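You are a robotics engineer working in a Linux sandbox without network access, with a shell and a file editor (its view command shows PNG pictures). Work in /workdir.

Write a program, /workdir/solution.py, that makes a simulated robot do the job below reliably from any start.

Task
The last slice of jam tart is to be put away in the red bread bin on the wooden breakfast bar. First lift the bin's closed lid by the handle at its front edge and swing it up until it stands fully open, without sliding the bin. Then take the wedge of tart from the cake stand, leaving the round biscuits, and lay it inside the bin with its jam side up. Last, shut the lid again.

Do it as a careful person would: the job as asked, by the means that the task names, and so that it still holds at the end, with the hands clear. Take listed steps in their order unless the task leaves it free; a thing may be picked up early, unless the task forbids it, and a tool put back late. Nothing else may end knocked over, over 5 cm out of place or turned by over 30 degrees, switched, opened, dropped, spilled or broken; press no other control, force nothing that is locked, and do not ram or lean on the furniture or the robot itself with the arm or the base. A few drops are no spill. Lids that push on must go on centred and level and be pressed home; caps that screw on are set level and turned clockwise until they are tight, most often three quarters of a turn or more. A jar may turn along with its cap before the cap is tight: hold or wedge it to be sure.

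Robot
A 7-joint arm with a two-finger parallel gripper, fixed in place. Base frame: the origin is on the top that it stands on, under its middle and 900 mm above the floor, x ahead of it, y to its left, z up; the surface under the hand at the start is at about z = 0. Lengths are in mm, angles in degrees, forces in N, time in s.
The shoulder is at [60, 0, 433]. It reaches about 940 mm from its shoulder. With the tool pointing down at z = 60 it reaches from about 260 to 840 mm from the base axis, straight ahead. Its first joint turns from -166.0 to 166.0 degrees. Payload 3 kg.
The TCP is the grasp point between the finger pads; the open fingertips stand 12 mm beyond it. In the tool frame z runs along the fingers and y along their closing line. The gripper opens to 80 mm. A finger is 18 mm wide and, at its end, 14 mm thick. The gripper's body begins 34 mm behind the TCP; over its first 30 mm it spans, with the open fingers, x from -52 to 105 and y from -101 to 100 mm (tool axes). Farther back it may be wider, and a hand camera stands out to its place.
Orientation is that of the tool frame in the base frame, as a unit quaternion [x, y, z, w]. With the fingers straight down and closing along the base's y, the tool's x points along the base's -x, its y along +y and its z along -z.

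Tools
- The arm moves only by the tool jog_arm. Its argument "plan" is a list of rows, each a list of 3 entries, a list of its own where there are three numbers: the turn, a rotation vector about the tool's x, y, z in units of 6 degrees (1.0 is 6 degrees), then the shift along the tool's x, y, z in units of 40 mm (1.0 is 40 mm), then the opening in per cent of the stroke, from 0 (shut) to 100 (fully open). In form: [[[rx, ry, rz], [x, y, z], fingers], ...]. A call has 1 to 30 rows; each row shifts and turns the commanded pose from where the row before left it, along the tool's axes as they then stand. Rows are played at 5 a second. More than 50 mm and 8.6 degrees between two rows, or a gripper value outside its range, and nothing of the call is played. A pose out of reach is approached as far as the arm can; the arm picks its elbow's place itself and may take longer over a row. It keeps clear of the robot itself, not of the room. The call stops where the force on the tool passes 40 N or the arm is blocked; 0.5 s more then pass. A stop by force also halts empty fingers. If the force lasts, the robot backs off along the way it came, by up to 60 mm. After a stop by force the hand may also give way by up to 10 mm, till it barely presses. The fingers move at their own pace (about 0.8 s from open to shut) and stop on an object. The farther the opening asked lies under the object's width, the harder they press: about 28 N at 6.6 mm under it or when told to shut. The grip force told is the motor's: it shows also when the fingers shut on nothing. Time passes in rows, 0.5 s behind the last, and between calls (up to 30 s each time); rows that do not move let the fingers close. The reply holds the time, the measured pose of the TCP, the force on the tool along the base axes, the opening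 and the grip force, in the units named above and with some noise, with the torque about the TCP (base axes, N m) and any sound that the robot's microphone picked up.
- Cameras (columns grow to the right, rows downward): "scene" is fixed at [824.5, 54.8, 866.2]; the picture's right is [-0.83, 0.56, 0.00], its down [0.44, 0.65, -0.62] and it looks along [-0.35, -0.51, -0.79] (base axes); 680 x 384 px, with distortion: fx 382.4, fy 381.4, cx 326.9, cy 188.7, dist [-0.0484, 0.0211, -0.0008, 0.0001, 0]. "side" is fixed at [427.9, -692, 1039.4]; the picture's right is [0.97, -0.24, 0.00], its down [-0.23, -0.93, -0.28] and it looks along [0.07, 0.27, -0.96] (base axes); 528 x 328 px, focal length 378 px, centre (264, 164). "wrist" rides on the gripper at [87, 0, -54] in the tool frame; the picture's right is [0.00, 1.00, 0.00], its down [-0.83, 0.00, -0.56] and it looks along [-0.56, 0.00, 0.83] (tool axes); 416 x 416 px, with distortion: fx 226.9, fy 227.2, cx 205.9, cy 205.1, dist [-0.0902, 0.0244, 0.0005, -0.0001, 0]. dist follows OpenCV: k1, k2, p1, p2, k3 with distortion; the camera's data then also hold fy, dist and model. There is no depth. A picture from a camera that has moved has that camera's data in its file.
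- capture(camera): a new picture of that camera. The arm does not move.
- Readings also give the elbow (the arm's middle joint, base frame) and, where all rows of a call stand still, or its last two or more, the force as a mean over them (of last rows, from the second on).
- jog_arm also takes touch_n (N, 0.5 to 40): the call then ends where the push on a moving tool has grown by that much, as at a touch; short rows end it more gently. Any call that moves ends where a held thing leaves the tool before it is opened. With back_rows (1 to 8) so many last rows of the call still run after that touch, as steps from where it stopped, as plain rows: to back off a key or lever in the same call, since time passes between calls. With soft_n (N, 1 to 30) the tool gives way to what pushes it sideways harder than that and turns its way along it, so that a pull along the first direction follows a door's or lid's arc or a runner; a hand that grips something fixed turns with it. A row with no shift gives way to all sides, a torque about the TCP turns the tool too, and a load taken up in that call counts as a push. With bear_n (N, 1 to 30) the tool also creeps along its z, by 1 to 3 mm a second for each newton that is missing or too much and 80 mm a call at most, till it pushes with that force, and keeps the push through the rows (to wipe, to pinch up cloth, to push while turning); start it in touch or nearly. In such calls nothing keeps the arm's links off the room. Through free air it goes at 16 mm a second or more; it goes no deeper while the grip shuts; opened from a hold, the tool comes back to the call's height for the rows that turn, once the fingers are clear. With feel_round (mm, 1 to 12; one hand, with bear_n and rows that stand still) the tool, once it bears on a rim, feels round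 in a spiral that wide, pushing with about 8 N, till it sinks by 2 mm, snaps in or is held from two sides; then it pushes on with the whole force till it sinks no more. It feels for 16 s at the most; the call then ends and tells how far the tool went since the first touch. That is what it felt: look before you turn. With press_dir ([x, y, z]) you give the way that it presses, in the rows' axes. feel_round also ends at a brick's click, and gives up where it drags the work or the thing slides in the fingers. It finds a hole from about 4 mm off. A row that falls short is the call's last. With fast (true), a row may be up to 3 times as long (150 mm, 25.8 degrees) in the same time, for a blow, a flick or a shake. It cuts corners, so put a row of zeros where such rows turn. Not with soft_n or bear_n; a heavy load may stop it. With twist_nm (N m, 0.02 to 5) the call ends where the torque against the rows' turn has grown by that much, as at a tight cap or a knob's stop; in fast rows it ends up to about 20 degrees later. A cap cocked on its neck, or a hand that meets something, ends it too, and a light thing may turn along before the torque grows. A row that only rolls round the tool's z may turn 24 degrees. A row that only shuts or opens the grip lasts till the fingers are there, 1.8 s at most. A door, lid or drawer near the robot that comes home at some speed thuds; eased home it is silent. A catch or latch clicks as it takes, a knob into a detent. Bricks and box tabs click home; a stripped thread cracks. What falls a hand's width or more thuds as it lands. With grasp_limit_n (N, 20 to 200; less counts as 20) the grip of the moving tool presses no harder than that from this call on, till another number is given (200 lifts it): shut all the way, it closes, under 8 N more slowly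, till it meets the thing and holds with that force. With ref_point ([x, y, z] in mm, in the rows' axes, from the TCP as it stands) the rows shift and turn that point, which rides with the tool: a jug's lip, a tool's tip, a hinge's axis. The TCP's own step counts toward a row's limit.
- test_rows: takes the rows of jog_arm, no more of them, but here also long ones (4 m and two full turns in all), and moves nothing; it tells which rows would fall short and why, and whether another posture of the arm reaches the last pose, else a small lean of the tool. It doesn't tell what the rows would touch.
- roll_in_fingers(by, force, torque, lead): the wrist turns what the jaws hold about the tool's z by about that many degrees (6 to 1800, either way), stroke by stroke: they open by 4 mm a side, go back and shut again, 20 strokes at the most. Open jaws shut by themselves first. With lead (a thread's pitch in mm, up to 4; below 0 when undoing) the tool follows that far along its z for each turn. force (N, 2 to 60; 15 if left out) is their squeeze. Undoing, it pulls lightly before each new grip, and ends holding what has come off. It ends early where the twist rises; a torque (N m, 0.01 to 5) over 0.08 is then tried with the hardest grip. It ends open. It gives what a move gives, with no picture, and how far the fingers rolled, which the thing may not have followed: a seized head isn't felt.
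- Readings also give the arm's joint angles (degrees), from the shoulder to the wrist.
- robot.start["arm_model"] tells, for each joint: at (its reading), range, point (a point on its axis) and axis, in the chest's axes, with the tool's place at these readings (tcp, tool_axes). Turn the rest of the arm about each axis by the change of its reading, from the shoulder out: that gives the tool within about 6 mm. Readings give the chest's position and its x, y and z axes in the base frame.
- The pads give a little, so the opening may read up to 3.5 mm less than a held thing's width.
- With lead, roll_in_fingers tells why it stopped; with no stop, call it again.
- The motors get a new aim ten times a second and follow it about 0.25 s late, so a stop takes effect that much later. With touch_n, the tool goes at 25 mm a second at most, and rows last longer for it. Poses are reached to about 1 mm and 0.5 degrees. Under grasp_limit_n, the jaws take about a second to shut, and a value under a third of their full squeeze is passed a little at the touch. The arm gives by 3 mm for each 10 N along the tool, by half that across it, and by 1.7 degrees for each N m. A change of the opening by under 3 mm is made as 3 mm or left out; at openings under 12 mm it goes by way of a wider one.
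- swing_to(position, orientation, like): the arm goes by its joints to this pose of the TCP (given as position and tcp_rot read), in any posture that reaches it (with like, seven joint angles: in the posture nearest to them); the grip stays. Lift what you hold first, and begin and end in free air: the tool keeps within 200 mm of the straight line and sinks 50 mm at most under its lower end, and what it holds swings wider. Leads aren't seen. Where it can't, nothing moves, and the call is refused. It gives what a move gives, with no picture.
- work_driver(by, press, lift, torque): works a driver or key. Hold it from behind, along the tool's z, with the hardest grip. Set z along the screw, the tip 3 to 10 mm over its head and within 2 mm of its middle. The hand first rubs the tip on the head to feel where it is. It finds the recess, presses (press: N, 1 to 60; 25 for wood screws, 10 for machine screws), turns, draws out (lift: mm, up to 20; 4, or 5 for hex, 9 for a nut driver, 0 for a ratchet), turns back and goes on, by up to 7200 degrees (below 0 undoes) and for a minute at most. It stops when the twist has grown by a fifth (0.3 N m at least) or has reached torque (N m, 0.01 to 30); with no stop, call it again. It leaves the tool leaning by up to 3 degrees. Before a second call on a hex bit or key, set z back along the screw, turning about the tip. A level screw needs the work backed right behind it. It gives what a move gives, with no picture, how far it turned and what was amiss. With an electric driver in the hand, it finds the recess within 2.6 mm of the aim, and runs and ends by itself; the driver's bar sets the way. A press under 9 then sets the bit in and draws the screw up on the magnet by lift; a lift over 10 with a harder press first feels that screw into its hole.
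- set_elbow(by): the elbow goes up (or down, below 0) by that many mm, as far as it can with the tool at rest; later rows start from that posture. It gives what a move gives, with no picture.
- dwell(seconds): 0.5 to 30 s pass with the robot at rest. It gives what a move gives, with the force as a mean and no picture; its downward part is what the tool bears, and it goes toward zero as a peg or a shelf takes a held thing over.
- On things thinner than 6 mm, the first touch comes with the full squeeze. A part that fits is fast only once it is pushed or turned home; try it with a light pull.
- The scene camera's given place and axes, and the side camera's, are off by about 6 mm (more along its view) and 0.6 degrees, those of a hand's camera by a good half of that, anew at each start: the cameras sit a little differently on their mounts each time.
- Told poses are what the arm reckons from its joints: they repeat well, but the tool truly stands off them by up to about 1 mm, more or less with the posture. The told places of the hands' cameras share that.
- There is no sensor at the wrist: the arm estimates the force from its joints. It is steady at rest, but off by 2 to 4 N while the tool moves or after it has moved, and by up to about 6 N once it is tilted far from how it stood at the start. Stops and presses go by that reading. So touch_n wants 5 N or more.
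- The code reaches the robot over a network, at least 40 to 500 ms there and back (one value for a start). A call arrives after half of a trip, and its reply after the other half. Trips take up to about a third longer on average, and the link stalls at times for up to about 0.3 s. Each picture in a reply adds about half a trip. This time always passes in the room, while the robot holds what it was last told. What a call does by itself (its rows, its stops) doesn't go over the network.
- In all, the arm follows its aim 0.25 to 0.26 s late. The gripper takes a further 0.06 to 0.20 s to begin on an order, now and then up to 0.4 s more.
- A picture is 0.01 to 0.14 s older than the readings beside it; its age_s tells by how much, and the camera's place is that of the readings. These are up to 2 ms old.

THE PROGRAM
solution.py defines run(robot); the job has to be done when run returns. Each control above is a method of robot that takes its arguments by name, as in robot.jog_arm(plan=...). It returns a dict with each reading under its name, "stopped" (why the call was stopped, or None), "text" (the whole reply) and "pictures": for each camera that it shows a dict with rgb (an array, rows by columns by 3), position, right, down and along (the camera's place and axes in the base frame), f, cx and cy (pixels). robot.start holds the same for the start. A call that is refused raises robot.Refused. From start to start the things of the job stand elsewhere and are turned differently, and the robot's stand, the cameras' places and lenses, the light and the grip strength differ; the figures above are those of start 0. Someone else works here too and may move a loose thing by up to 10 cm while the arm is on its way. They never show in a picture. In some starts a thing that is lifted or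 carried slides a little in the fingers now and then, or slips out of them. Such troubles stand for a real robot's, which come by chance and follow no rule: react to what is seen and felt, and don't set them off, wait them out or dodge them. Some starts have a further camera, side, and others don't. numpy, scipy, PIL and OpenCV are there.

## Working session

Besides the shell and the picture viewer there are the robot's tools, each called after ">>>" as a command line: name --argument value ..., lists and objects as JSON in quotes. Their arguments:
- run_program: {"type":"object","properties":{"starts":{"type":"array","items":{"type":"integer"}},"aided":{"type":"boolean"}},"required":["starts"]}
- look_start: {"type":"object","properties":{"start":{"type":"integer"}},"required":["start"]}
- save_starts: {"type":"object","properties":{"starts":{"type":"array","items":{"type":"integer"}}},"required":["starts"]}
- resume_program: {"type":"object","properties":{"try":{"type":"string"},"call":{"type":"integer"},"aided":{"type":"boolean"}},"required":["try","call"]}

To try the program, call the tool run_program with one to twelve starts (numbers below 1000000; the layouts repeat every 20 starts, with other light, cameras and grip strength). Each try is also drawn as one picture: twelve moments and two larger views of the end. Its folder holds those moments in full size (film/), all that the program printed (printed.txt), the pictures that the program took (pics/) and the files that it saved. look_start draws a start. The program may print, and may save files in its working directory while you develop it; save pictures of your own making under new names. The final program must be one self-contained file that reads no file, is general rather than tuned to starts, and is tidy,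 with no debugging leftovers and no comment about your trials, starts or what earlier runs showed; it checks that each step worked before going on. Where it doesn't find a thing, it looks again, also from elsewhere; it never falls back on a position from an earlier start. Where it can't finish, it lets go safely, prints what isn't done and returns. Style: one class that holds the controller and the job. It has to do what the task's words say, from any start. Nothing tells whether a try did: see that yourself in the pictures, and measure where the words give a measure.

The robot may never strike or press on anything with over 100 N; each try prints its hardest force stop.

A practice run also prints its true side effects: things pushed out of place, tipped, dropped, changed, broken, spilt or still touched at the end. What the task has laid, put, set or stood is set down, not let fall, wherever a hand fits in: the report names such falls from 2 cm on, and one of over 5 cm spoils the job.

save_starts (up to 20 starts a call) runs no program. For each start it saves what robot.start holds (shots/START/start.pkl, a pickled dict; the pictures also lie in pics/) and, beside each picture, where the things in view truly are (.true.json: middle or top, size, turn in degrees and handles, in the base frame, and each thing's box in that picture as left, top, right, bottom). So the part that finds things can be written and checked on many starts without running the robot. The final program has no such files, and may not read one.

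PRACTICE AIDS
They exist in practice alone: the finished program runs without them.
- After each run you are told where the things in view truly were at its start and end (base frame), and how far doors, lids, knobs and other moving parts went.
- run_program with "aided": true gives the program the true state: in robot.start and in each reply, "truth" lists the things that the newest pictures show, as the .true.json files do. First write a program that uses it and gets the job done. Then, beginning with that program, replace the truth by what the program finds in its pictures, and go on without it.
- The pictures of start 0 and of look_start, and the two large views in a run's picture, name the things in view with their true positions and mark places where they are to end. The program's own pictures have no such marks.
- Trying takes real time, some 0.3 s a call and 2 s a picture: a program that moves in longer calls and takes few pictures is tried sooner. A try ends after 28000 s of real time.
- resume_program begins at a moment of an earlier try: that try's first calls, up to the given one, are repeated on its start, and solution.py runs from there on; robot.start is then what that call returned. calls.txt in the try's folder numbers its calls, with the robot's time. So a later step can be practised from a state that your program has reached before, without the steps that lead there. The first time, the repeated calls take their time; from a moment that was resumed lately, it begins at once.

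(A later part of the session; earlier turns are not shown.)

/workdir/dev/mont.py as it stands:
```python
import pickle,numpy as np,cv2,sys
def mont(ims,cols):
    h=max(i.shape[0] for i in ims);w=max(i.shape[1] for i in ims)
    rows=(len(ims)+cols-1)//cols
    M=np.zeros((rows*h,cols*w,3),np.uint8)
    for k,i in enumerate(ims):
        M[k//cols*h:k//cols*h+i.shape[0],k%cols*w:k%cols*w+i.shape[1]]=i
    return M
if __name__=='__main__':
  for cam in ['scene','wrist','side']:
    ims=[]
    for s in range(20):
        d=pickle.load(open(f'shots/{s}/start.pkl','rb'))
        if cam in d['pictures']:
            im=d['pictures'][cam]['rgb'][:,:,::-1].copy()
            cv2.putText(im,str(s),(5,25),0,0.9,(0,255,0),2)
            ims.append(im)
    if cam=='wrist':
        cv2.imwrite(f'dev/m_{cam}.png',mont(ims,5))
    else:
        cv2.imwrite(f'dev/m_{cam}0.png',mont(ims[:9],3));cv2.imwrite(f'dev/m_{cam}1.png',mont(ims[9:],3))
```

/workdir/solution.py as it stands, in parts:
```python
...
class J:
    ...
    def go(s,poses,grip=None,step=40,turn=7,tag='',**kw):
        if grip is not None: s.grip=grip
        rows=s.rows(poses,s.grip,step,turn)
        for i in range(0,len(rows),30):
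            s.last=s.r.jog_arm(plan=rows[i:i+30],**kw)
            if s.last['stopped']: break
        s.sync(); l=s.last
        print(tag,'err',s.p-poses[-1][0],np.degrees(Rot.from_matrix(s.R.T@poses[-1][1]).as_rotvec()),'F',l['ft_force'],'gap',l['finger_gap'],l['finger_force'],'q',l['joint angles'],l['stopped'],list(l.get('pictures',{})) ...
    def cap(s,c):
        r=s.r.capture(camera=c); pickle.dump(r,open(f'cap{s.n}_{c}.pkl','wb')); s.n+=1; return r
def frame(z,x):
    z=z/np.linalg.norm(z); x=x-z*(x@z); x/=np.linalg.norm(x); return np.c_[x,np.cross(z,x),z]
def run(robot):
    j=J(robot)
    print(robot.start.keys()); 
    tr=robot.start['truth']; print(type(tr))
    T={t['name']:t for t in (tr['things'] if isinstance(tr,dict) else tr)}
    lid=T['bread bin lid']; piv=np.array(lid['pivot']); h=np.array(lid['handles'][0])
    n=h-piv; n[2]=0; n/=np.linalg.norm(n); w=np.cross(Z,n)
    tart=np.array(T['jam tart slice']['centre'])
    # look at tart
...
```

```bash
cd /workdir && ls runs/* runs/002_start0/pics && head -c 4500 runs/002_start0/printed.txt
```

```text
runs/002_start0:
calls.txt
cap0_wrist.pkl
cap10_wrist.pkl
cap11_scene.pkl
cap12_side.pkl
cap13_wrist.pkl
cap1_wrist.pkl
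cap2_wrist.pkl
cap3_wrist.pkl
cap4_wrist.pkl
cap5_wrist.pkl
cap6_wrist.pkl
cap7_side.pkl
cap8_wrist.pkl
cap9_scene.pkl
film
film.png
pics
printed.txt
solution.py

runs/002_start0/pics:
000_scene.json
000_scene.png
000_side.json
000_side.png
000_wrist.json
000_wrist.png
002_wrist.json
002_wrist.png
004_wrist.json
004_wrist.png
008_wrist.json
008_wrist.png
011_wrist.json
011_wrist.png
016_wrist.json
016_wrist.png
018_wrist.json
018_wrist.png
020_wrist.json
020_wrist.png
021_side.json
021_side.png
039_wrist.json
039_wrist.png
040_scene.json
040_scene.png
045_wrist.json
045_wrist.png
046_scene.json
046_scene.png
047_side.json
047_side.png
049_wrist.json
049_wrist.png
dict_keys(['stopped', 'text', 'clock', 'position', 'tcp_rot', 'ft_force', 'moment', 'finger_gap', 'finger_force', 'joint angles', 'elbow', 'chest position', 'chest axes', 'truth', 'pictures', 'arm_model'])
<class 'list'>
over tart err [-0.  -0.3 -1.3] [ 0.4 -0.2 -0.1] F [-0.2, -0.2, 0.1] gap 79.9 0.0 q [-48.8, 32.8, -21.6, 92.7, 13.9, 57.5, -43.0] None [] 3.1
clock: 3.1
position: [331.0, -628.7, 307.7]
tcp_rot: [0.275, 0.961, 0.004, -0.001]
ft_force: [-0.2, -0.2, 0.1]
moment: [0.02, -0.1, -0.04]
finger_gap: 79.9
finger_force: 0.0
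joint angles: [-48.8, 32.8, -21.6, 92.7, 13.9, 57.5, -43.0]
elbow: [193.0, -197.0, 657.0]
joints allow a turn about the tool's z of: [180.0, -180.0]
chest position: [-0.0, -0.1, 432.9]
chest axes: [[1.0, 0.0, 0.0], [0.0, 1.0, 0.0], [0.0, 0.0, 1.0]]
over tart err [ 0.3 -1.   1.1] [-0.2  0.2 -0.1] F [-0.8, 0.2, 1.1] gap 79.9 0.1 q [-51.1, 52.7, -17.3, 78.0, 17.4, 51.6, -40.9] None [] 4.8
over tart err [ 0.1  1.  -0.2] [-0.2  0.3 -0. ] F [1.2, 1.1, -0.4] gap 79.9 0.0 q [-48.4, 28.9, -22.0, 91.2, 11.8, 61.8, -41.7] None [] 7.0
over h err [-0.9  1.1  0.5] [-0.  -0.1  0.1] F [0.1, -0.2, 0.7] gap 79.9 0.0 q [-20.0, 11.7, -12.3, 120.6, 3.3, 48.1, -2.6] None [] 9.7
over h err [-0.4 -0.   0. ] [ 0.2 -0.1  0.2] F [0.8, 0.6, 0.6] gap 79.9 0.1 q [-22.7, 31.4, -8.7, 121.2, 10.0, 28.2, -7.4] None [] 11.6
over h err [-1.   0.2 -0.1] [ 0.1 -0.1  0.2] F [1.7, -0.2, -0.5] gap 79.9 0.0 q [-20.2, 16.7, -12.0, 122.1, 5.4, 41.8, -4.1] None [] 13.4
{'stopped': None, 'text': 'every row is in reach', 'every row is in reach': '', 'truth': [{'name': 'bread bin lid', 'centre': [674.0, -382.0, 136.0], 'handles': [[597.0, -335.0, 73.0]], 'moves': 'turns', 'axis': [0.53, 0.85, 0.0], 'pivot': [768.0, -441.0, 30.0], 'now': -0.0, 'shut_open': [0.0, 78.0]}, {'name': 'jam tart slice', 'centre': [382.0, -660.0, 109.0], 'size': [108.0, 57.0, 17.0], 'yaw': -117.0, 'tilt': 0, 'foot_top_z': [100.0, 117.0]}, {'name': 'bread bin', 'centre': [730.0, -417.0, 113.0], 'size': [380.0, 262.0, 185.0], 'yaw': -122.0, 'tilt': 0, 'foot_top_z': [20.0, 205.0]}, {'name': 'calculator key 7', 'centre': [293.0, -244.0, 16.0], 'handles': [[293.0, -244.0, 19.0]], 'moves': 'slides', 'axis': [0.0, 0.0, -1.0], 'now': -0.0, 'shut_open': [0.0, 3.0]}, {'name': 'calculator key 8', 'centre': [280.0, -264.0, 16.0], 'handles': [[280.0, -264.0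, 19.0]], 'moves': 'slides', 'axis': [0.0, 0.0, -1.0], 'now': -0.0, 'shut_open': [0.0, 3.0]}, {'name': 'dipped biscuit', 'centre': [473.0, -631.0, 106.0], 'size': [56.0, 56.0, 12.0], 'yaw': -149.0, 'tilt': 0, 'foot_top_z': [100.0, 112.0]}, {'name': 'calculator key 9', 'centre': [268.0, -285.0, 16.0], 'handles': [[268.0, -285.0, 19.0]], 'moves': 'slides', 'axis': [0.0, 0.0, -1.0], 'now': -0.0, 'shut_open': [0.0, 3.0]}, {'name': 'calculator key 4', 'centre': [272.0, -231.0, 16.0], 'handles': [[272.0, -231.0, 19.0]], 'moves': 'slides', 'axis': [0.0, 0.0, -1.0], 'now': -0.0, 'shut_open': [0.0, 3.0]}, {'name': 'calculator divide key', 'centre': [256.0, -305.0, 16.0], 'handles': [[256.0, -305.0, 19.0]], 'moves': 'slides', 'axis': [0.0, 0.0, -1.0], 'now': -0.0, 'shut_open': [0.0, 3.0]}, {'name': 'calculator key 5', 'centre': [259.0, -252.0, 16.0], 'handles': [[259.0, -252.0, 19.0]], 'moves': 'slides', 'axis': [0.0, 0.0, -1.0], 'now': -0.0, 'shut_open': [0.0, 3.0]}, {'name': 'calculator', 'centre': [262.0, -267.0, 7.0], 'size': [104.0, 150.0, 14.0], 'yaw': -121.0, 'tilt': 0, 'foot_top_z': [0.0, 14.0]}, {'name': 'calculator key 6', 'centre': [247.0, -272.0, 16.0], 'handles': [[247.0, -272.0, 19.0]], 'moves': 'slides', 'axis': [0.0, 0.0, -1.0], 'now': -0.0, 'shut_open': [0.0, 3.0]}, {'name': 'dipped biscuit', 'centre': [479.0, -662.0, 117.0], 'size': [56.0, 56.0, 12.0], 'yaw': -148.0, 'tilt': 6, 'foot_top_z': [107.0, 127.0]}, {'name': 'calculator key 1', 'centre': [251.0, -218.0, 16.0], 'handles': [[251.0, -218.0, 19.0]], 'moves': 'slides', 'axis': [0.0, 0.0, -1.0], 'now': -0.0, 'shut_open': [0.0, 3.0]}, {'name': 'calculator times key', 'centre': [235.0, -293.0, 16.0], 'handles': [[235.0, -293.0, 19.0]], 'moves': 'slides', 'axis': [0.0, 0.0, -1.0], 'now': -0.0, 'shut_open': [0.0,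 3.0]}, {'name': 'calculator key 2', 'centre': [238.0, -239.0, 16.0], 'handles': [[238.0, -239.0, 19.0]], 'moves': 'slides', 'axis': [0.0, 0.0, -1.0], 'now': -0.0, 'shut_open': [0.0, 3.0]}], 'pictures': {}}
pre err [ 0.8 -1.3  0.2] [-0.2 -0.3 -0.4] F [-0.5, -0.3, -0.6] gap 28.1 0.0 q [-26.1, 37.5, -7.1, 137.2, -5.6, -32.9, -82.2] None [] 17.4
pre err [-0.4  1.
```

View /workdir/runs/002_start0/film.png

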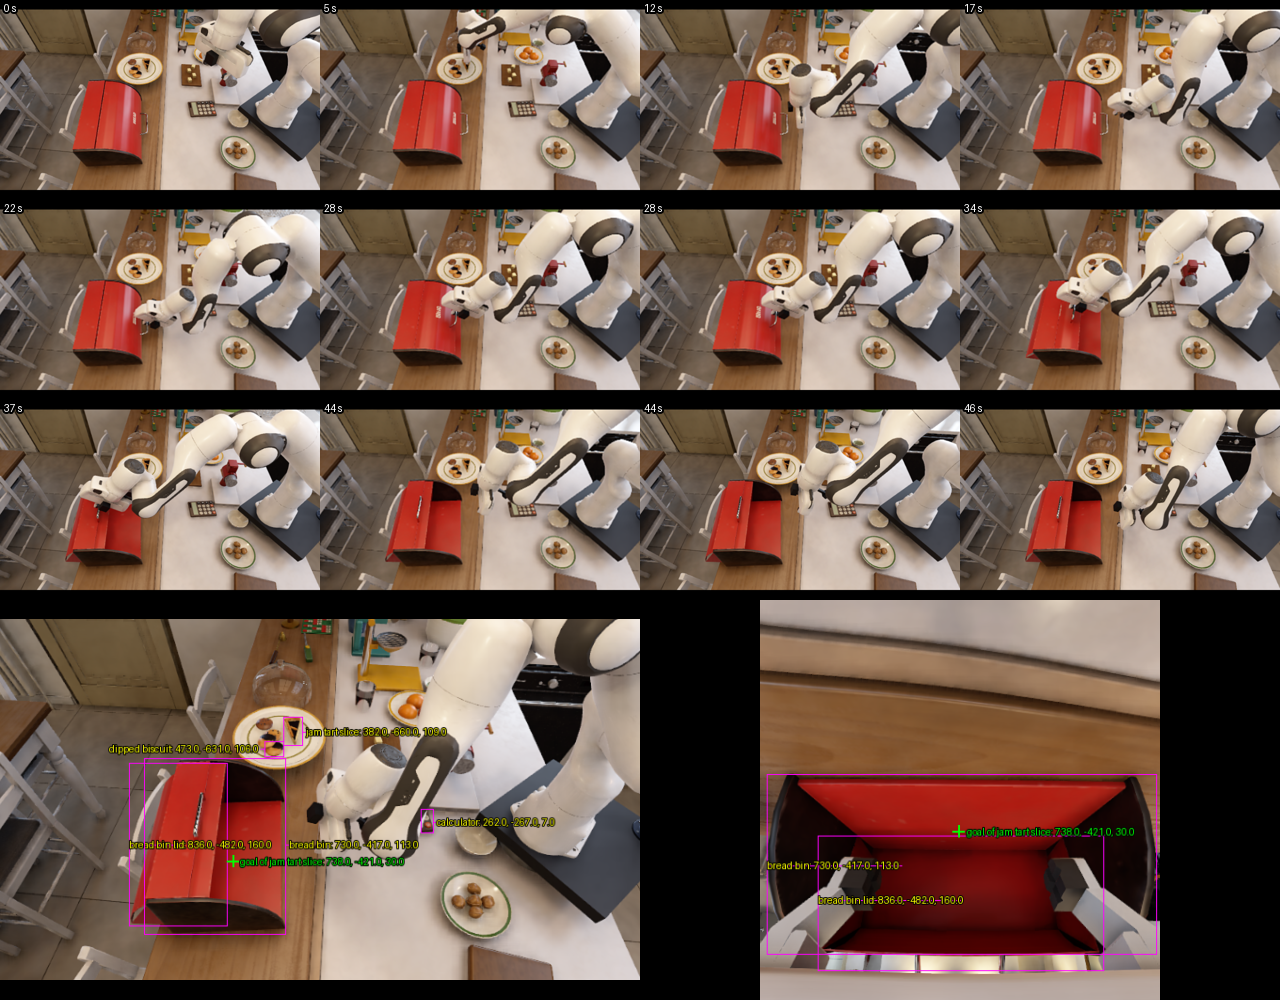

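```bash
cd /workdir && grep -v "^{'stop" runs/002_start0/printed.txt | sed -n 20,32p | cut -c1-220; cat runs/002_start0/calls.txt | head -8 | cut -c1-200; cat > dev/show.py <<'E'
import sys,cv2,glob
from mont import mont
out=sys.argv[1]; cols=int(sys.argv[2]); sc=float(sys.argv[3]); ims=[]
for f in sys.argv[4:]:
    im=cv2.imread(f); im=cv2.resize(im,None,fx=sc,fy=sc,interpolation=cv2.INTER_CUBIC if sc>1 else cv2.INTER_AREA)
    cv2.putText(im,f.replace('runs/','').replace('pics/','')[-34:-4],(3,14),0,0.45,(0,255,0),1); ims.append(im)
cv2.imwrite(out,mont(ims,cols))
E
P=runs/002_start0/pics; python3 dev/show.py dev/a.png 3 1.5 $P/002_wrist.png $P/004_wrist.png $P/008_wrist.png $P/011_wrist.png $P/018_wrist.png $P/020_wrist.png $P/039_wrist.png $P/045_wrist.png $P/047_side.png
```

```text
over h err [-1.   0.2 -0.1] [ 0.1 -0.1  0.2] F [1.7, -0.2, -0.5] gap 79.9 0.0 q [-20.2, 16.7, -12.0, 122.1, 5.4, 41.8, -4.1] None [] 13.4
pre err [ 0.8 -1.3  0.2] [-0.2 -0.3 -0.4] F [-0.5, -0.3, -0.6] gap 28.1 0.0 q [-26.1, 37.5, -7.1, 137.2, -5.6, -32.9, -82.2] None [] 17.4
pre err [-0.4  1.5 -0.3] [-0.1  0.2  0.4] F [0.2, -0.5, 0.2] gap 28.1 0.0 q [-27.1, 49.2, -6.4, 124.5, -6.9, -31.8, -81.0] None [] 18.8
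at err [ 0.2 -0.3 -0.4] [ 0.  -0.2 -0.1] F [0.7, -0.2, 0.4] gap 28.1 0.0 q [-27.2, 54.3, -6.3, 118.2, -6.6, -30.6, -80.4] None [] 21.0
shut err [-0.3 -1.2 -0.2] [ 0.  -0.2 -0.1] F [-0.3, -1.5, 0.4] gap 7.9 27.7 q [-27.4, 54.3, -6.3, 118.2, -6.7, -30.6, -80.4] None [] 22.4
open6 err [-0.7 -1.  -0.8] [ 0.4 -0.2  0.1] F [-1.2, -3.5, -4.8] gap 7.9 28.2 q [-27.6, 51.1, -6.3, 119.4, -7.7, -28.3, -80.2] None [] 23.5
[(5.8, [[601.0, -338.0, 93.0]])]
open12 err [-0.8 -0.3 -1.1] [ 0.1  0.1 -0.2] F [-2.7, -5.1, -5.1] gap 7.9 27.8 q [-28.1, 48.5, -6.0, 119.8, -8.5, -26.5, -79.7] None [] 24.8
[(11.7, [[608.0, -341.0, 113.0]])]
open18 err [-0.5 -0.   0.4] [-0.1  0.1 -0. ] F [-4.6, -4.7, -3.9] gap 7.9 27.8 q [-28.4, 46.0, -5.7, 119.7, -9.3, -24.0, -79.4] None [] 25.9
[(18.1, [[616.0, -346.0, 133.0]])]
open24 err [-0.8  0.2  0.5] [-0.1  0.1 -0. ] F [-5.8, -3.5, -2.5] gap 7.9 27.6 q [-29.0, 44.1, -5.2, 118.7, -10.1, -21.1, -79.1] None [] 26.9
[(24.1, [[626.0, -352.0, 151.0]])]
1 3.1 s jog_arm
2 3.2 s capture
3 4.8 s jog_arm
4 5.0 s capture
5 7.0 s jog_arm
6 9.7 s jog_arm
7 9.9 s capture
8 11.6 s jog_arm
```

View /workdir/dev/a.png

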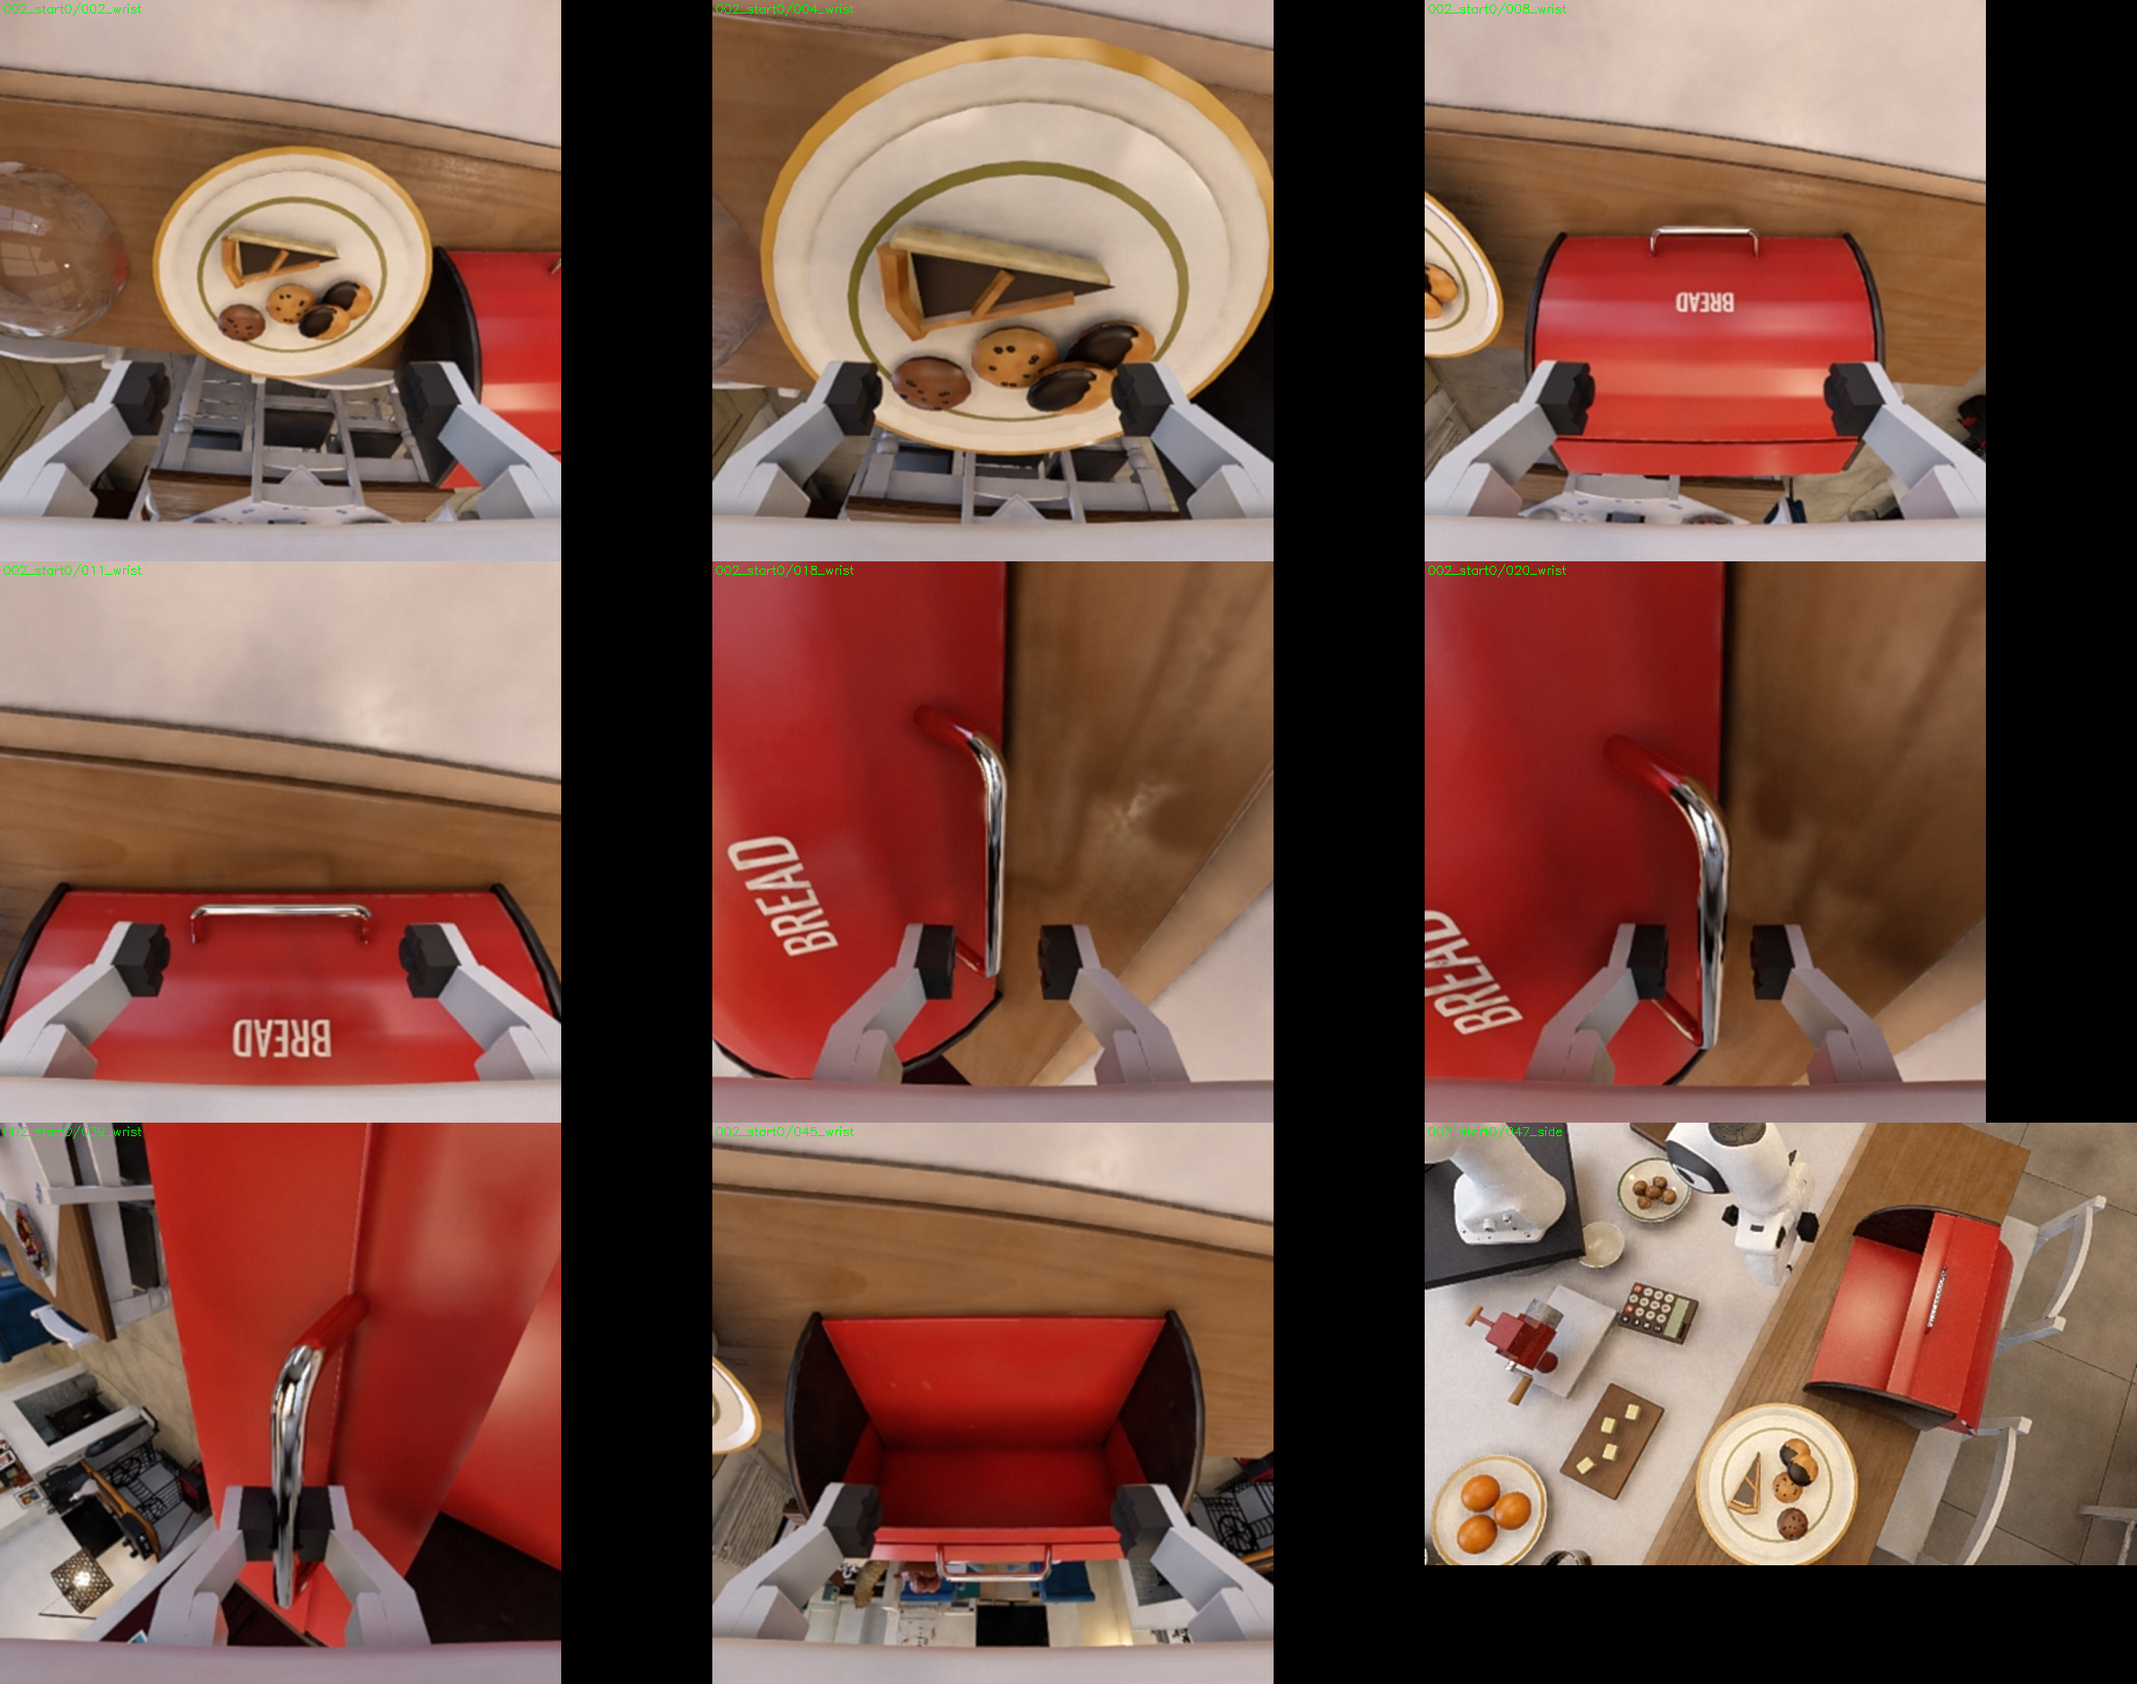

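```bash
cd /workdir && python3 - <<'E'
s=open('solution.py').read()
open('dev/head.py','w').write(s[:s.index('def run(robot)')])
E
cat dev/head.py > solution.py; cat >> solution.py <<'E'
def run(robot):
    j=J(robot)
    T={t['name']:t for t in robot.start['truth']}
    t=T['jam tart slice']; c=np.array(t['centre']); y=np.radians(t['yaw']); a=np.array([np.cos(y),np.sin(y),0]); b=np.cross(Z,a)
    def tt(): print('    ',[(t['centre'],t['yaw'],t['tilt'],t['size']) for t in j.last.get('truth',[]) if t['name'].startswith('jam')], [k for t in j.last.get('truth',[]) if t['name'].startswith('jam') for k in t if k not in ('name','centre','yaw','tilt','size','foot_top_z')])
    def look(x,h,tilt,off=0):
        e=np.radians(tilt); R=frame(-Z*np.cos(e)+x*np.sin(e),x)
        al=R@np.array([-0.56,0,0.83]); cam=c-al*h+x*off
        return (cam-R@np.array([87,0,-54]),R)
    j.go([(c+Z*250,frame(-Z,-a))],tag='over')
    j.go([look(-a,170,15)],tag='look'); j.cap('wrist')
    j.go([look(-a,150,0)],tag='look'); j.cap('wrist')
    j.go([look(b*(1 if b@c<0 else -1),150,0)],tag='look'); j.cap('wrist')
    R=frame(-Z,-a)
    g=c+a*11; g[2]=100+12+2
    j.go([(g+Z*50,R)],grip=52/0.8,tag='over'); j.cap('wrist')
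    j.go([(g,R)],step=10,touch_n=6,tag='down'); j.cap('wrist'); tt()
    for o in (48.5,45,41.5,38,34.5):
        j.go([(g,R)],grip=o/0.8,tag=f'o{o}'); tt()
    j.cap('wrist')
    j.go([(g+Z*15,R)],step=5,tag='lift'); tt(); j.cap('wrist')
    j.go([(g,R)],step=5,tag='down'); tt()
    j.go([(g,R)],grip=52/0.8,tag='open'); tt()
    j.go([(g+Z*80,R)],tag='up'); j.cap('wrist'); tt()
E
```

```text
(no output)
```

>>> run_program --starts '[0]' --aided true

```text
start 0: the program ran to its end; ended at 32 s after 23 calls; force stops 0; side effects: none; picture: runs/003_start0/film.png
truly, at the start (base frame, mm): bread bin lid middle [674.0, -382.0, 136.0], turned to -0.0 degrees (shut 0.0, open 78.0); jam tart slice middle [382.0, -660.0, 109.0], turned -117.0 degrees; bread bin middle [730.0, -417.0, 113.0], turned -122.0 degrees; calculator key 7 middle [293.0, -244.0, 16.0], slid to -0.0 (shut 0.0, open 3.0); calculator key 4 middle [272.0, -231.0, 16.0], slid to -0.0 (shut 0.0, open 3.0); calculator key 8 middle [280.0, -264.0, 16.0], slid to -0.0 (shut 0.0, open 3.0); calculator key 5 middle [259.0, -252.0, 16.0], slid to -0.0 (shut 0.0, open 3.0); calculator key 1 middle [251.0, -218.0, 16.0], slid to -0.0 (shut 0.0, open 3.0); calculator key 9 middle [268.0, -285.0, 16.0], slid to -0.0 (shut 0.0, open 3.0); calculator key 2 middle [238.0, -239.0, 16.0], slid to -0.0 (shut 0.0, open 3.0); grater presser middle [25.0, -313.0, 196.0], turned to -0.0 degrees (shut 0.0, open 120.0); calculator key 6 middle [247.0, -272.0, 16.0], slid to -0.0 (shut 0.0, open 3.0); calculator clear key middle [230.0, -206.0, 16.0], slid to -0.0 (shut 0.0, open 3.0); calculator divide key middle [256.0, -305.0, 16.0], slid to -0.0 (shut 0.0, open 3.0); calculator middle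 [262.0, -267.0, 7.0], turned -121.0 degrees; calculator key 3 middle [226.0, -260.0, 16.0], slid to -0.0 (shut 0.0, open 3.0)
truly, at the end (base frame, mm): bread bin lid middle [674.0, -382.0, 136.0], turned to -0.0 degrees (shut 0.0, open 78.0); jam tart slice middle [382.0, -659.0, 109.0], turned -117.0 degrees; bread bin middle [730.0, -417.0, 113.0], turned -122.0 degrees; chocolate chip biscuit middle [445.0, -685.0, 106.0], turned -149.0 degrees; cake stand middle [428.0, -674.0, 63.0], turned -129.0 degrees; dipped biscuit middle [479.0, -662.0, 117.0], turned -148.0 degrees; cocoa biscuit middle [439.0, -747.0, 106.0], turned -149.0 degrees; dipped biscuit middle [473.0, -631.0, 106.0], turned -149.0 degrees; hard cheese piece middle [180.0, -471.0, 25.0], turned -117.0 degrees; glass dome middle [251.0, -947.0, 91.0], turned -129.0 degrees; hard cheese piece middle [126.0, -538.0, 25.0], turned -118.0 degrees; olive wood board middle [128.0, -512.0, 7.0], turned -129.0 degrees; hard cheese piece middle [130.0, -486.0, 25.0], turned -117.0 degrees; hard cheese piece middle [76.0, -553.0, 25.0], turned -150.0 degrees; juice glass middle [30.0, -729.0, 48.0], turned -129.0 degrees; calculator divide key middle [256.0, -305.0, 16.0], slid to -0.0 (shut 0.0, open 3.0)
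truly, parts that move: bread bin lid turns from 0 (shut) to 78 (open) degrees: -0 at the start, -0 to -0 on the way, -0 at the end; calculator key 7 slides from 0 (shut) to 3 (open) mm: -0 at the start, -0 to -0 on the way, -0 at the end; calculator key 4 slides from 0 (shut) to 3 (open) mm: -0 at the start, -0 to -0 on the way, -0 at the end; calculator key 8 slides from 0 (shut) to 3 (open) mm: -0 at the start, -0 to -0 on the way, -0 at the end; calculator key 5 slides from 0 (shut) to 3 (open) mm: -0 at the start, -0 to -0 on the way, -0 at the end; calculator key 1 slides from 0 (shut) to 3 (open) mm: -0 at the start, -0 to -0 on the way, -0 at the end; calculator key 9 slides from 0 (shut) to 3 (open) mm: -0 at the start, -0 to -0 on the way, -0 at the end; calculator key 2 slides from 0 (shut) to 3 (open) mm: -0 at the start, -0 to -0 on the way, -0 at the end
.9
look err [ 0.1 -0.4  1.2] [ 0.1 -0.4  0.2] F [1.0, -0.2, -0.3] gap 79.9 0.0 q [-50.4, 53.4, -18.8, 77.0, 19.3, 52.8, 42.9] None [] 7.5
look err [ 0.2  0.7 -1.1] [-0.1 -0.1  0.2] F [1.8, 0.7, 0.0] gap 79.9 0.0 q [-62.4, 51.6, -1.8, 77.8, 1.6, 50.6, -37.8] None [] 11.2
over err [0.6 0.1 0.4] [ 0.3  0.  -0.5] F [0.1, 0.4, 0.8] gap 51.8 0.1 q [-51.7, 55.7, -17.9, 75.2, 19.0, 51.8, 43.4] None [] 14.8
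down err [-0.4  0.1 -0.1] [-0.2  0.   0.3] F [0.1, 0.7, 0.6] gap 51.8 0.0 q [-52.7, 61.6, -16.8, 72.1, 19.6, 49.2, 42.6] None [] 17.9
     [([382.0, -660.0, 109.0], -117.0, 0, [108.0, 57.0, 17.0])] []
o48.5 err [-0.3  0.1  0. ] [-0.3 -0.  -0.1] F [0.3, 0.7, 1.0] gap 47.9 0.0 q [-52.6, 61.6, -16.9, 72.1, 19.7, 49.2, 43.1] None [] 19.6
     [([382.0, -660.0, 109.0], -117.0, 0, [108.0, 57.0, 17.0])] []
o45 err [ 0.2 -0.5  0.1] [ 0.4  0.1 -0.1] F [0.2, 0.7, 1.2] gap 45.4 0.9 q [-52.7, 61.5, -16.7, 72.4, 19.9, 48.6, 42.9] None [] 20.9
     [([382.0, -660.0, 109.0], -117.0, 0, [108.0, 57.0, 17.0])] []
o41.5 err [-0.5 -0.2  0.2] [-0.3 -0.  -0.1] F [0.1, 0.8, 1.0] gap 41.4 3.1 q [-52.6, 61.6, -16.9, 72.1, 19.6, 49.2, 43.1] stopped in row 1: the held thing left the tool; the commanded pose is now the measured one [] 22.4
     [([382.0, -659.0, 109.0], -117.0, 0, [108.0, 57.0, 17.0])] []
o38 err [-0.6 -0.1  0.1] [ 0.2  0.1 -0.1] F [0.6, -0.2, 0.0] gap 38.9 3.3 q [-52.6, 61.4, -16.8, 72.6, 19.8, 48.7, 42.8] None [] 23.8
     [([381.0, -659.0, 109.0], -117.0, 0, [108.0, 57.0, 17.0])] []
o34.5 err [ 0.4  0.5 -0.1] [0.2 0.1 0. ] F [0.0, 0.2, 0.3] gap 36.4 9.0 q [-52.5, 61.4, -16.8, 72.5, 19.8, 48.7, 43.0] None [] 25.2
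     [([383.0, -658.0, 109.0], -117.0, 0, [108.0, 57.0, 17.0])] []
lift err [ 0.6 -0.6  0.1] [-0.3 -0.  -0.1] F [0.3, -1.4, -1.1] gap 36.4 8.7 q [-52.2, 60.1, -17.4, 72.5, 19.3, 50.4, 43.3] None [] 26.9
     [([383.0, -659.0, 123.0], -117.0, 1, [108.0, 57.0, 17.0])] []
down err [-0.4  0.1  0.1] [-0.3 -0.  -0.1] F [1.2, -0.5, -0.1] gap 36.4 8.8 q [-52.5, 61.7, -17.0, 72.0, 19.6, 49.4, 43.2] None [] 28.7
     [([382.0, -659.0, 109.0], -117.0, 0, [108.0, 57.0, 17.0])] []
open err [-0.5  0.1  0.1] [ 0.1  0.1 -0.1] F [1.1, -0.5, 0.1] gap 52.2 0.1 q [-52.6, 61.4, -16.9, 72.6, 19.8, 48.7, 42.9] None [] 30.1
     [([382.0, -659.0, 109.0], -117.0, 0, [108.0, 57.0, 17.0])] []
up err [ 0.6  0.3 -0.4] [-0.  -0.4  0.3] F [1.6, 0.1, 0.3] gap 52.2 0.0 q [-51.4, 53.0, -18.5, 75.5, 18.5, 54.7, 42.8] None [] 31.2
     [([382.0, -659.0, 109.0], -117.0, 0, [108.0, 57.0, 17.0])] []
```

```bash
cd /workdir && P=runs/003_start0/pics; ls $P | grep wrist.png | tr '\n' ' '; python3 dev/show.py dev/a.png 3 1.4 $(ls $P/*wrist.png | sed -n '2,4p;6,8p')
```

```text
000_wrist.png 004_wrist.png 006_wrist.png 009_wrist.png 011_wrist.png 014_wrist.png 021_wrist.png 023_wrist.png 028_wrist.png 
```

View /workdir/dev/a.png

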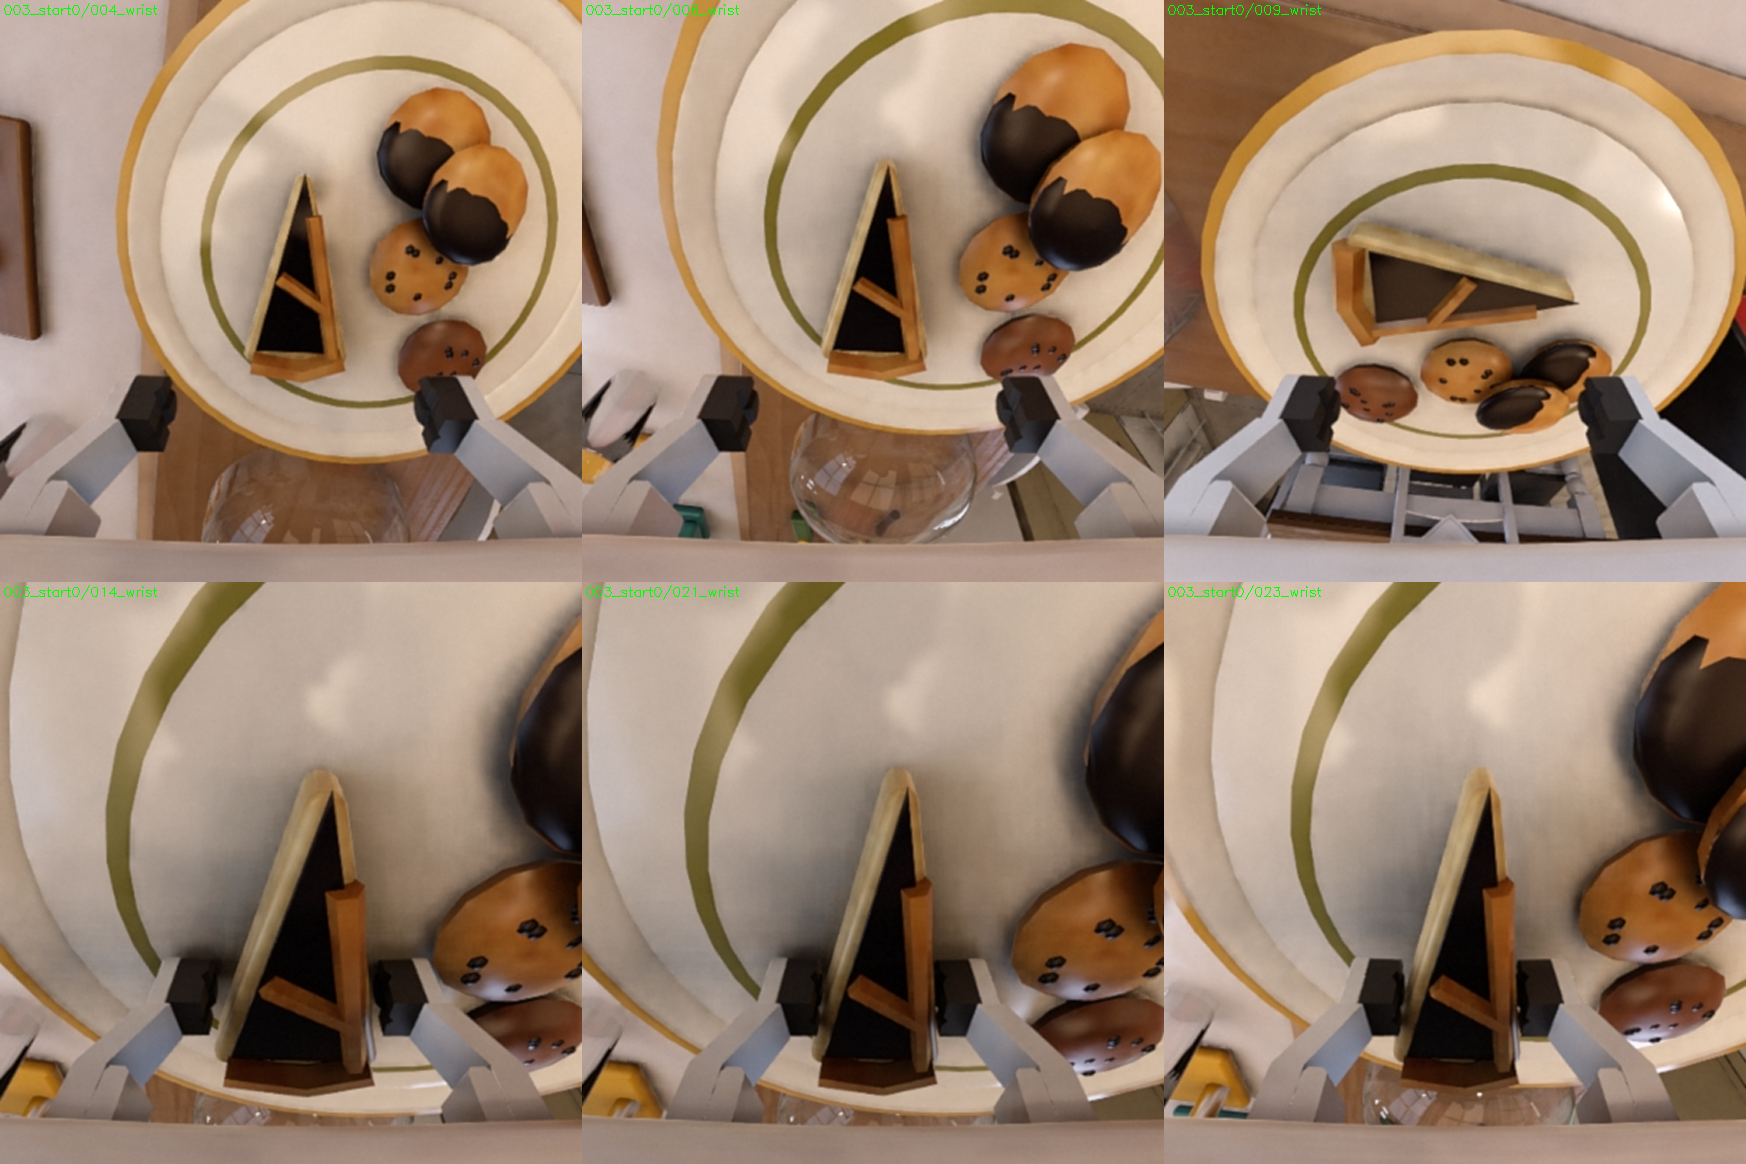

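```bash
cd /workdir && grep -n . runs/003_start0/calls.txt | sed -n 9,17p; cat dev/head.py > solution.py; cat >> solution.py <<'E'
def run(robot):
    j=J(robot)
    def tt(): print('    ',[(t['centre'],t['yaw'],t['tilt'],t['size']) for t in j.last.get('truth',[]) if t['name'].startswith('jam')])
    g,R=j.p.copy(),j.R.copy()
    for o in (45,42,39,36,33,30,27,24,0):
        j.go([(g,R)],grip=o/0.8,tag=f'o{o}'); tt()
    j.go([(g+Z*15,R)],step=5,tag='lift'); tt(); j.cap('wrist')
    j.go([(g,R)],step=5,tag='down'); tt()
    j.go([(g,R)],grip=52/0.8,tag='open'); tt()
    j.go([(g+Z*80,R)],tag='up'); j.cap('wrist'); tt()
E
```

```text
9:9 15.0 s capture
10:10 17.9 s jog_arm
11:11 18.1 s capture
12:12 19.6 s jog_arm
13:13 20.9 s jog_arm
14:14 22.4 s jog_arm
15:15 23.8 s jog_arm
16:16 25.2 s jog_arm
17:17 25.4 s capture
```

>>> resume_program --try "003_start0" --call 11 --aided true

```text
start 0: the program ran to its end; ended at 36 s after 15 calls; force stops 0; side effects: tart slice broken; picture: runs/004_start0/film.png
truly, at the start (base frame, mm): bread bin lid middle [674.0, -382.0, 136.0], turned to -0.0 degrees (shut 0.0, open 78.0); jam tart slice middle [382.0, -660.0, 109.0], turned -117.0 degrees; bread bin middle [730.0, -417.0, 113.0], turned -122.0 degrees; calculator key 7 middle [293.0, -244.0, 16.0], slid to -0.0 (shut 0.0, open 3.0); calculator key 4 middle [272.0, -231.0, 16.0], slid to -0.0 (shut 0.0, open 3.0); calculator key 8 middle [280.0, -264.0, 16.0], slid to -0.0 (shut 0.0, open 3.0); calculator key 5 middle [259.0, -252.0, 16.0], slid to -0.0 (shut 0.0, open 3.0); calculator key 1 middle [251.0, -218.0, 16.0], slid to -0.0 (shut 0.0, open 3.0); calculator key 9 middle [268.0, -285.0, 16.0], slid to -0.0 (shut 0.0, open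 3.0); calculator key 2 middle [238.0, -239.0, 16.0], slid to -0.0 (shut 0.0, open 3.0); grater presser middle [25.0, -313.0, 196.0], turned to -0.0 degrees (shut 0.0, open 120.0); calculator key 6 middle [247.0, -272.0, 16.0], slid to -0.0 (shut 0.0, open 3.0); calculator clear key middle [230.0, -206.0, 16.0], slid to -0.0 (shut 0.0, open 3.0); calculator divide key middle [256.0, -305.0, 16.0], slid to -0.0 (shut 0.0, open 3.0); calculator middle [262.0, -267.0, 7.0], turned -121.0 degrees; calculator key 3 middle [226.0, -260.0, 16.0], slid to -0.0 (shut 0.0, open 3.0)
truly, at the end (base frame, mm): bread bin lid middle [674.0, -382.0, 136.0], turned to -0.0 degrees (shut 0.0, open 78.0); jam tart slice middle [384.0, -657.0, 109.0], turned -120.0 degrees; bread bin middle [730.0, -417.0, 113.0], turned -122.0 degrees; chocolate chip biscuit middle [445.0, -685.0, 106.0], turned -149.0 degrees; cake stand middle [428.0, -674.0, 63.0], turned -129.0 degrees; dipped biscuit middle [479.0, -663.0, 117.0], turned -148.0 degrees; cocoa biscuit middle [439.0, -747.0, 106.0], turned -149.0 degrees; dipped biscuit middle [473.0, -631.0, 106.0], turned -149.0 degrees; hard cheese piece middle [180.0, -471.0, 25.0], turned -117.0 degrees; glass dome middle [251.0, -947.0, 91.0], turned -129.0 degrees; hard cheese piece middle [126.0, -538.0, 25.0], turned -118.0 degrees; olive wood board middle [128.0, -512.0, 7.0], turned -129.0 degrees; hard cheese piece middle [130.0, -486.0, 25.0], turned -117.0 degrees; hard cheese piece middle [76.0, -553.0, 25.0], turned -150.0 degrees; juice glass middle [30.0, -729.0, 48.0], turned -129.0 degrees; calculator divide key middle [256.0, -305.0, 16.0], slid to -0.0 (shut 0.0, open 3.0)
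truly, parts that move: bread bin lid turns from 0 (shut) to 78 (open) degrees: -0 at the start, -0 to -0 on the way, -0 at the end; calculator key 7 slides from 0 (shut) to 3 (open) mm: -0 at the start, -0 to -0 on the way, -0 at the end; calculator key 4 slides from 0 (shut) to 3 (open) mm: -0 at the start, -0 to -0 on the way, -0 at the end; calculator key 8 slides from 0 (shut) to 3 (open) mm: -0 at the start, -0 to -0 on the way, -0 at the end; calculator key 5 slides from 0 (shut) to 3 (open) mm: -0 at the start, -0 to -0 on the way, -0 at the end; calculator key 1 slides from 0 (shut) to 3 (open) mm: -0 at the start, -0 to -0 on the way, -0 at the end; calculator key 9 slides from 0 (shut) to 3 (open) mm: -0 at the start, -0 to -0 on the way, -0 at the end; calculator key 2 slides from 0 (shut) to 3 (open) mm: -0 at the start, -0 to -0 on the way, -0 at the end
 19.6, 49.2, 42.6] stopped in row 1: the held thing left the tool; the commanded pose is now the measured one [] 20.5
     [([382.0, -659.0, 109.0], -118.0, 0, [108.0, 57.0, 17.0])]
o39 err [-0.1 -0.1  0.3] [0. 0. 0.] F [-0.1, 0.8, 0.5] gap 49.0 0.0 q [-52.7, 61.6, -16.8, 72.1, 19.6, 49.2, 42.6] stopped in row 1: the held thing left the tool; the commanded pose is now the measured one [] 22.0
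     [([382.0, -659.0, 109.0], -118.0, 0, [108.0, 57.0, 17.0])]
o36 err [-0.2 -0.2  0.3] [0. 0. 0.] F [-0.1, 0.6, 0.5] gap 36.4 9.4 q [-52.7, 61.6, -16.8, 72.1, 19.5, 49.2, 42.6] None [] 22.9
     [([382.0, -659.0, 109.0], -118.0, 0, [108.0, 57.0, 17.0])]
o33 err [-0.1 -0.3  0.2] [0. 0. 0.] F [0.0, 1.0, 3.0] gap 32.8 6.9 q [-52.7, 61.6, -16.8, 72.1, 19.6, 49.2, 42.6] stopped in row 1: the held thing left the tool; the commanded pose is now the measured one [] 24.1
     [([382.0, -659.0, 109.0], -118.0, 0, [108.0, 57.0, 17.0])]
o30 err [-0.1 -0.2  0.2] [0. 0. 0.] F [-0.3, 0.8, 0.8] gap 32.0 10.9 q [-52.7, 61.6, -16.8, 72.1, 19.6, 49.2, 42.6] None [] 25.5
     [([382.0, -658.0, 109.0], -118.0, 0, [108.0, 57.0, 17.0])]
o27 err [-0.1 -0.2  0.1] [0. 0. 0.] F [-0.1, 0.8, 0.6] gap 29.9 12.3 q [-52.7, 61.6, -16.8, 72.1, 19.6, 49.2, 42.6] None [] 27.1
     [([382.0, -658.0, 109.0], -118.0, 0, [108.0, 57.0, 17.0])]
o24 err [0.5 0.5 0.1] [ 0.2 -0.   0. ] F [-0.3, 0.9, 0.2] gap 27.7 16.2 q [-52.6, 61.5, -16.8, 72.4, 19.6, 49.0, 42.6] None [] 28.7
     [([383.0, -657.0, 109.0], -118.0, 0, [108.0, 57.0, 17.0])]
o0 err [-0.6 -0.3  0. ] [ 0.2 -0.   0.3] F [1.1, 0.7, 2.4] gap 22.3 25.6 q [-52.8, 61.5, -16.8, 72.2, 19.6, 49.0, 42.4] None [] 30.3
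     [([383.0, -658.0, 109.0], -119.0, 0, [108.0, 57.0, 17.0])]
lift err [ 0.  -0.4 -0.8] [-0.2 -0.1 -0.2] F [0.9, -0.1, -0.8] gap 19.1 22.8 q [-52.3, 60.1, -17.3, 72.6, 19.3, 50.5, 43.0] None [] 31.8
     [([384.0, -658.0, 123.0], -120.0, 0, [108.0, 57.0, 17.0])]
down err [0.3 0.5 0.1] [-0.2 -0.1 -0.2] F [0.9, 1.2, 0.7] gap 18.7 22.3 q [-52.5, 61.7, -17.0, 71.9, 19.5, 49.6, 43.0] None [] 33.4
     [([384.0, -657.0, 109.0], -120.0, 0, [108.0, 57.0, 17.0])]
open err [-0.1 -0.2  0.2] [ 0.3 -0.1 -0.2] F [0.9, 1.4, 0.5] gap 51.8 0.0 q [-52.7, 61.5, -16.8, 72.3, 19.8, 48.9, 42.6] None [] 34.8
     [([384.0, -657.0, 109.0], -120.0, 0, [108.0, 57.0, 17.0])]
up err [ 0.1 -0.2  0.4] [-0.1  0.5  0.4] F [0.4, 0.8, -0.3] gap 51.8 0.0 q [-50.9, 52.8, -19.0, 76.0, 17.9, 54.0, 42.9] None [] 36.0
     [([384.0, -657.0, 109.0], -120.0, 0, [108.0, 57.0, 17.0])]
```

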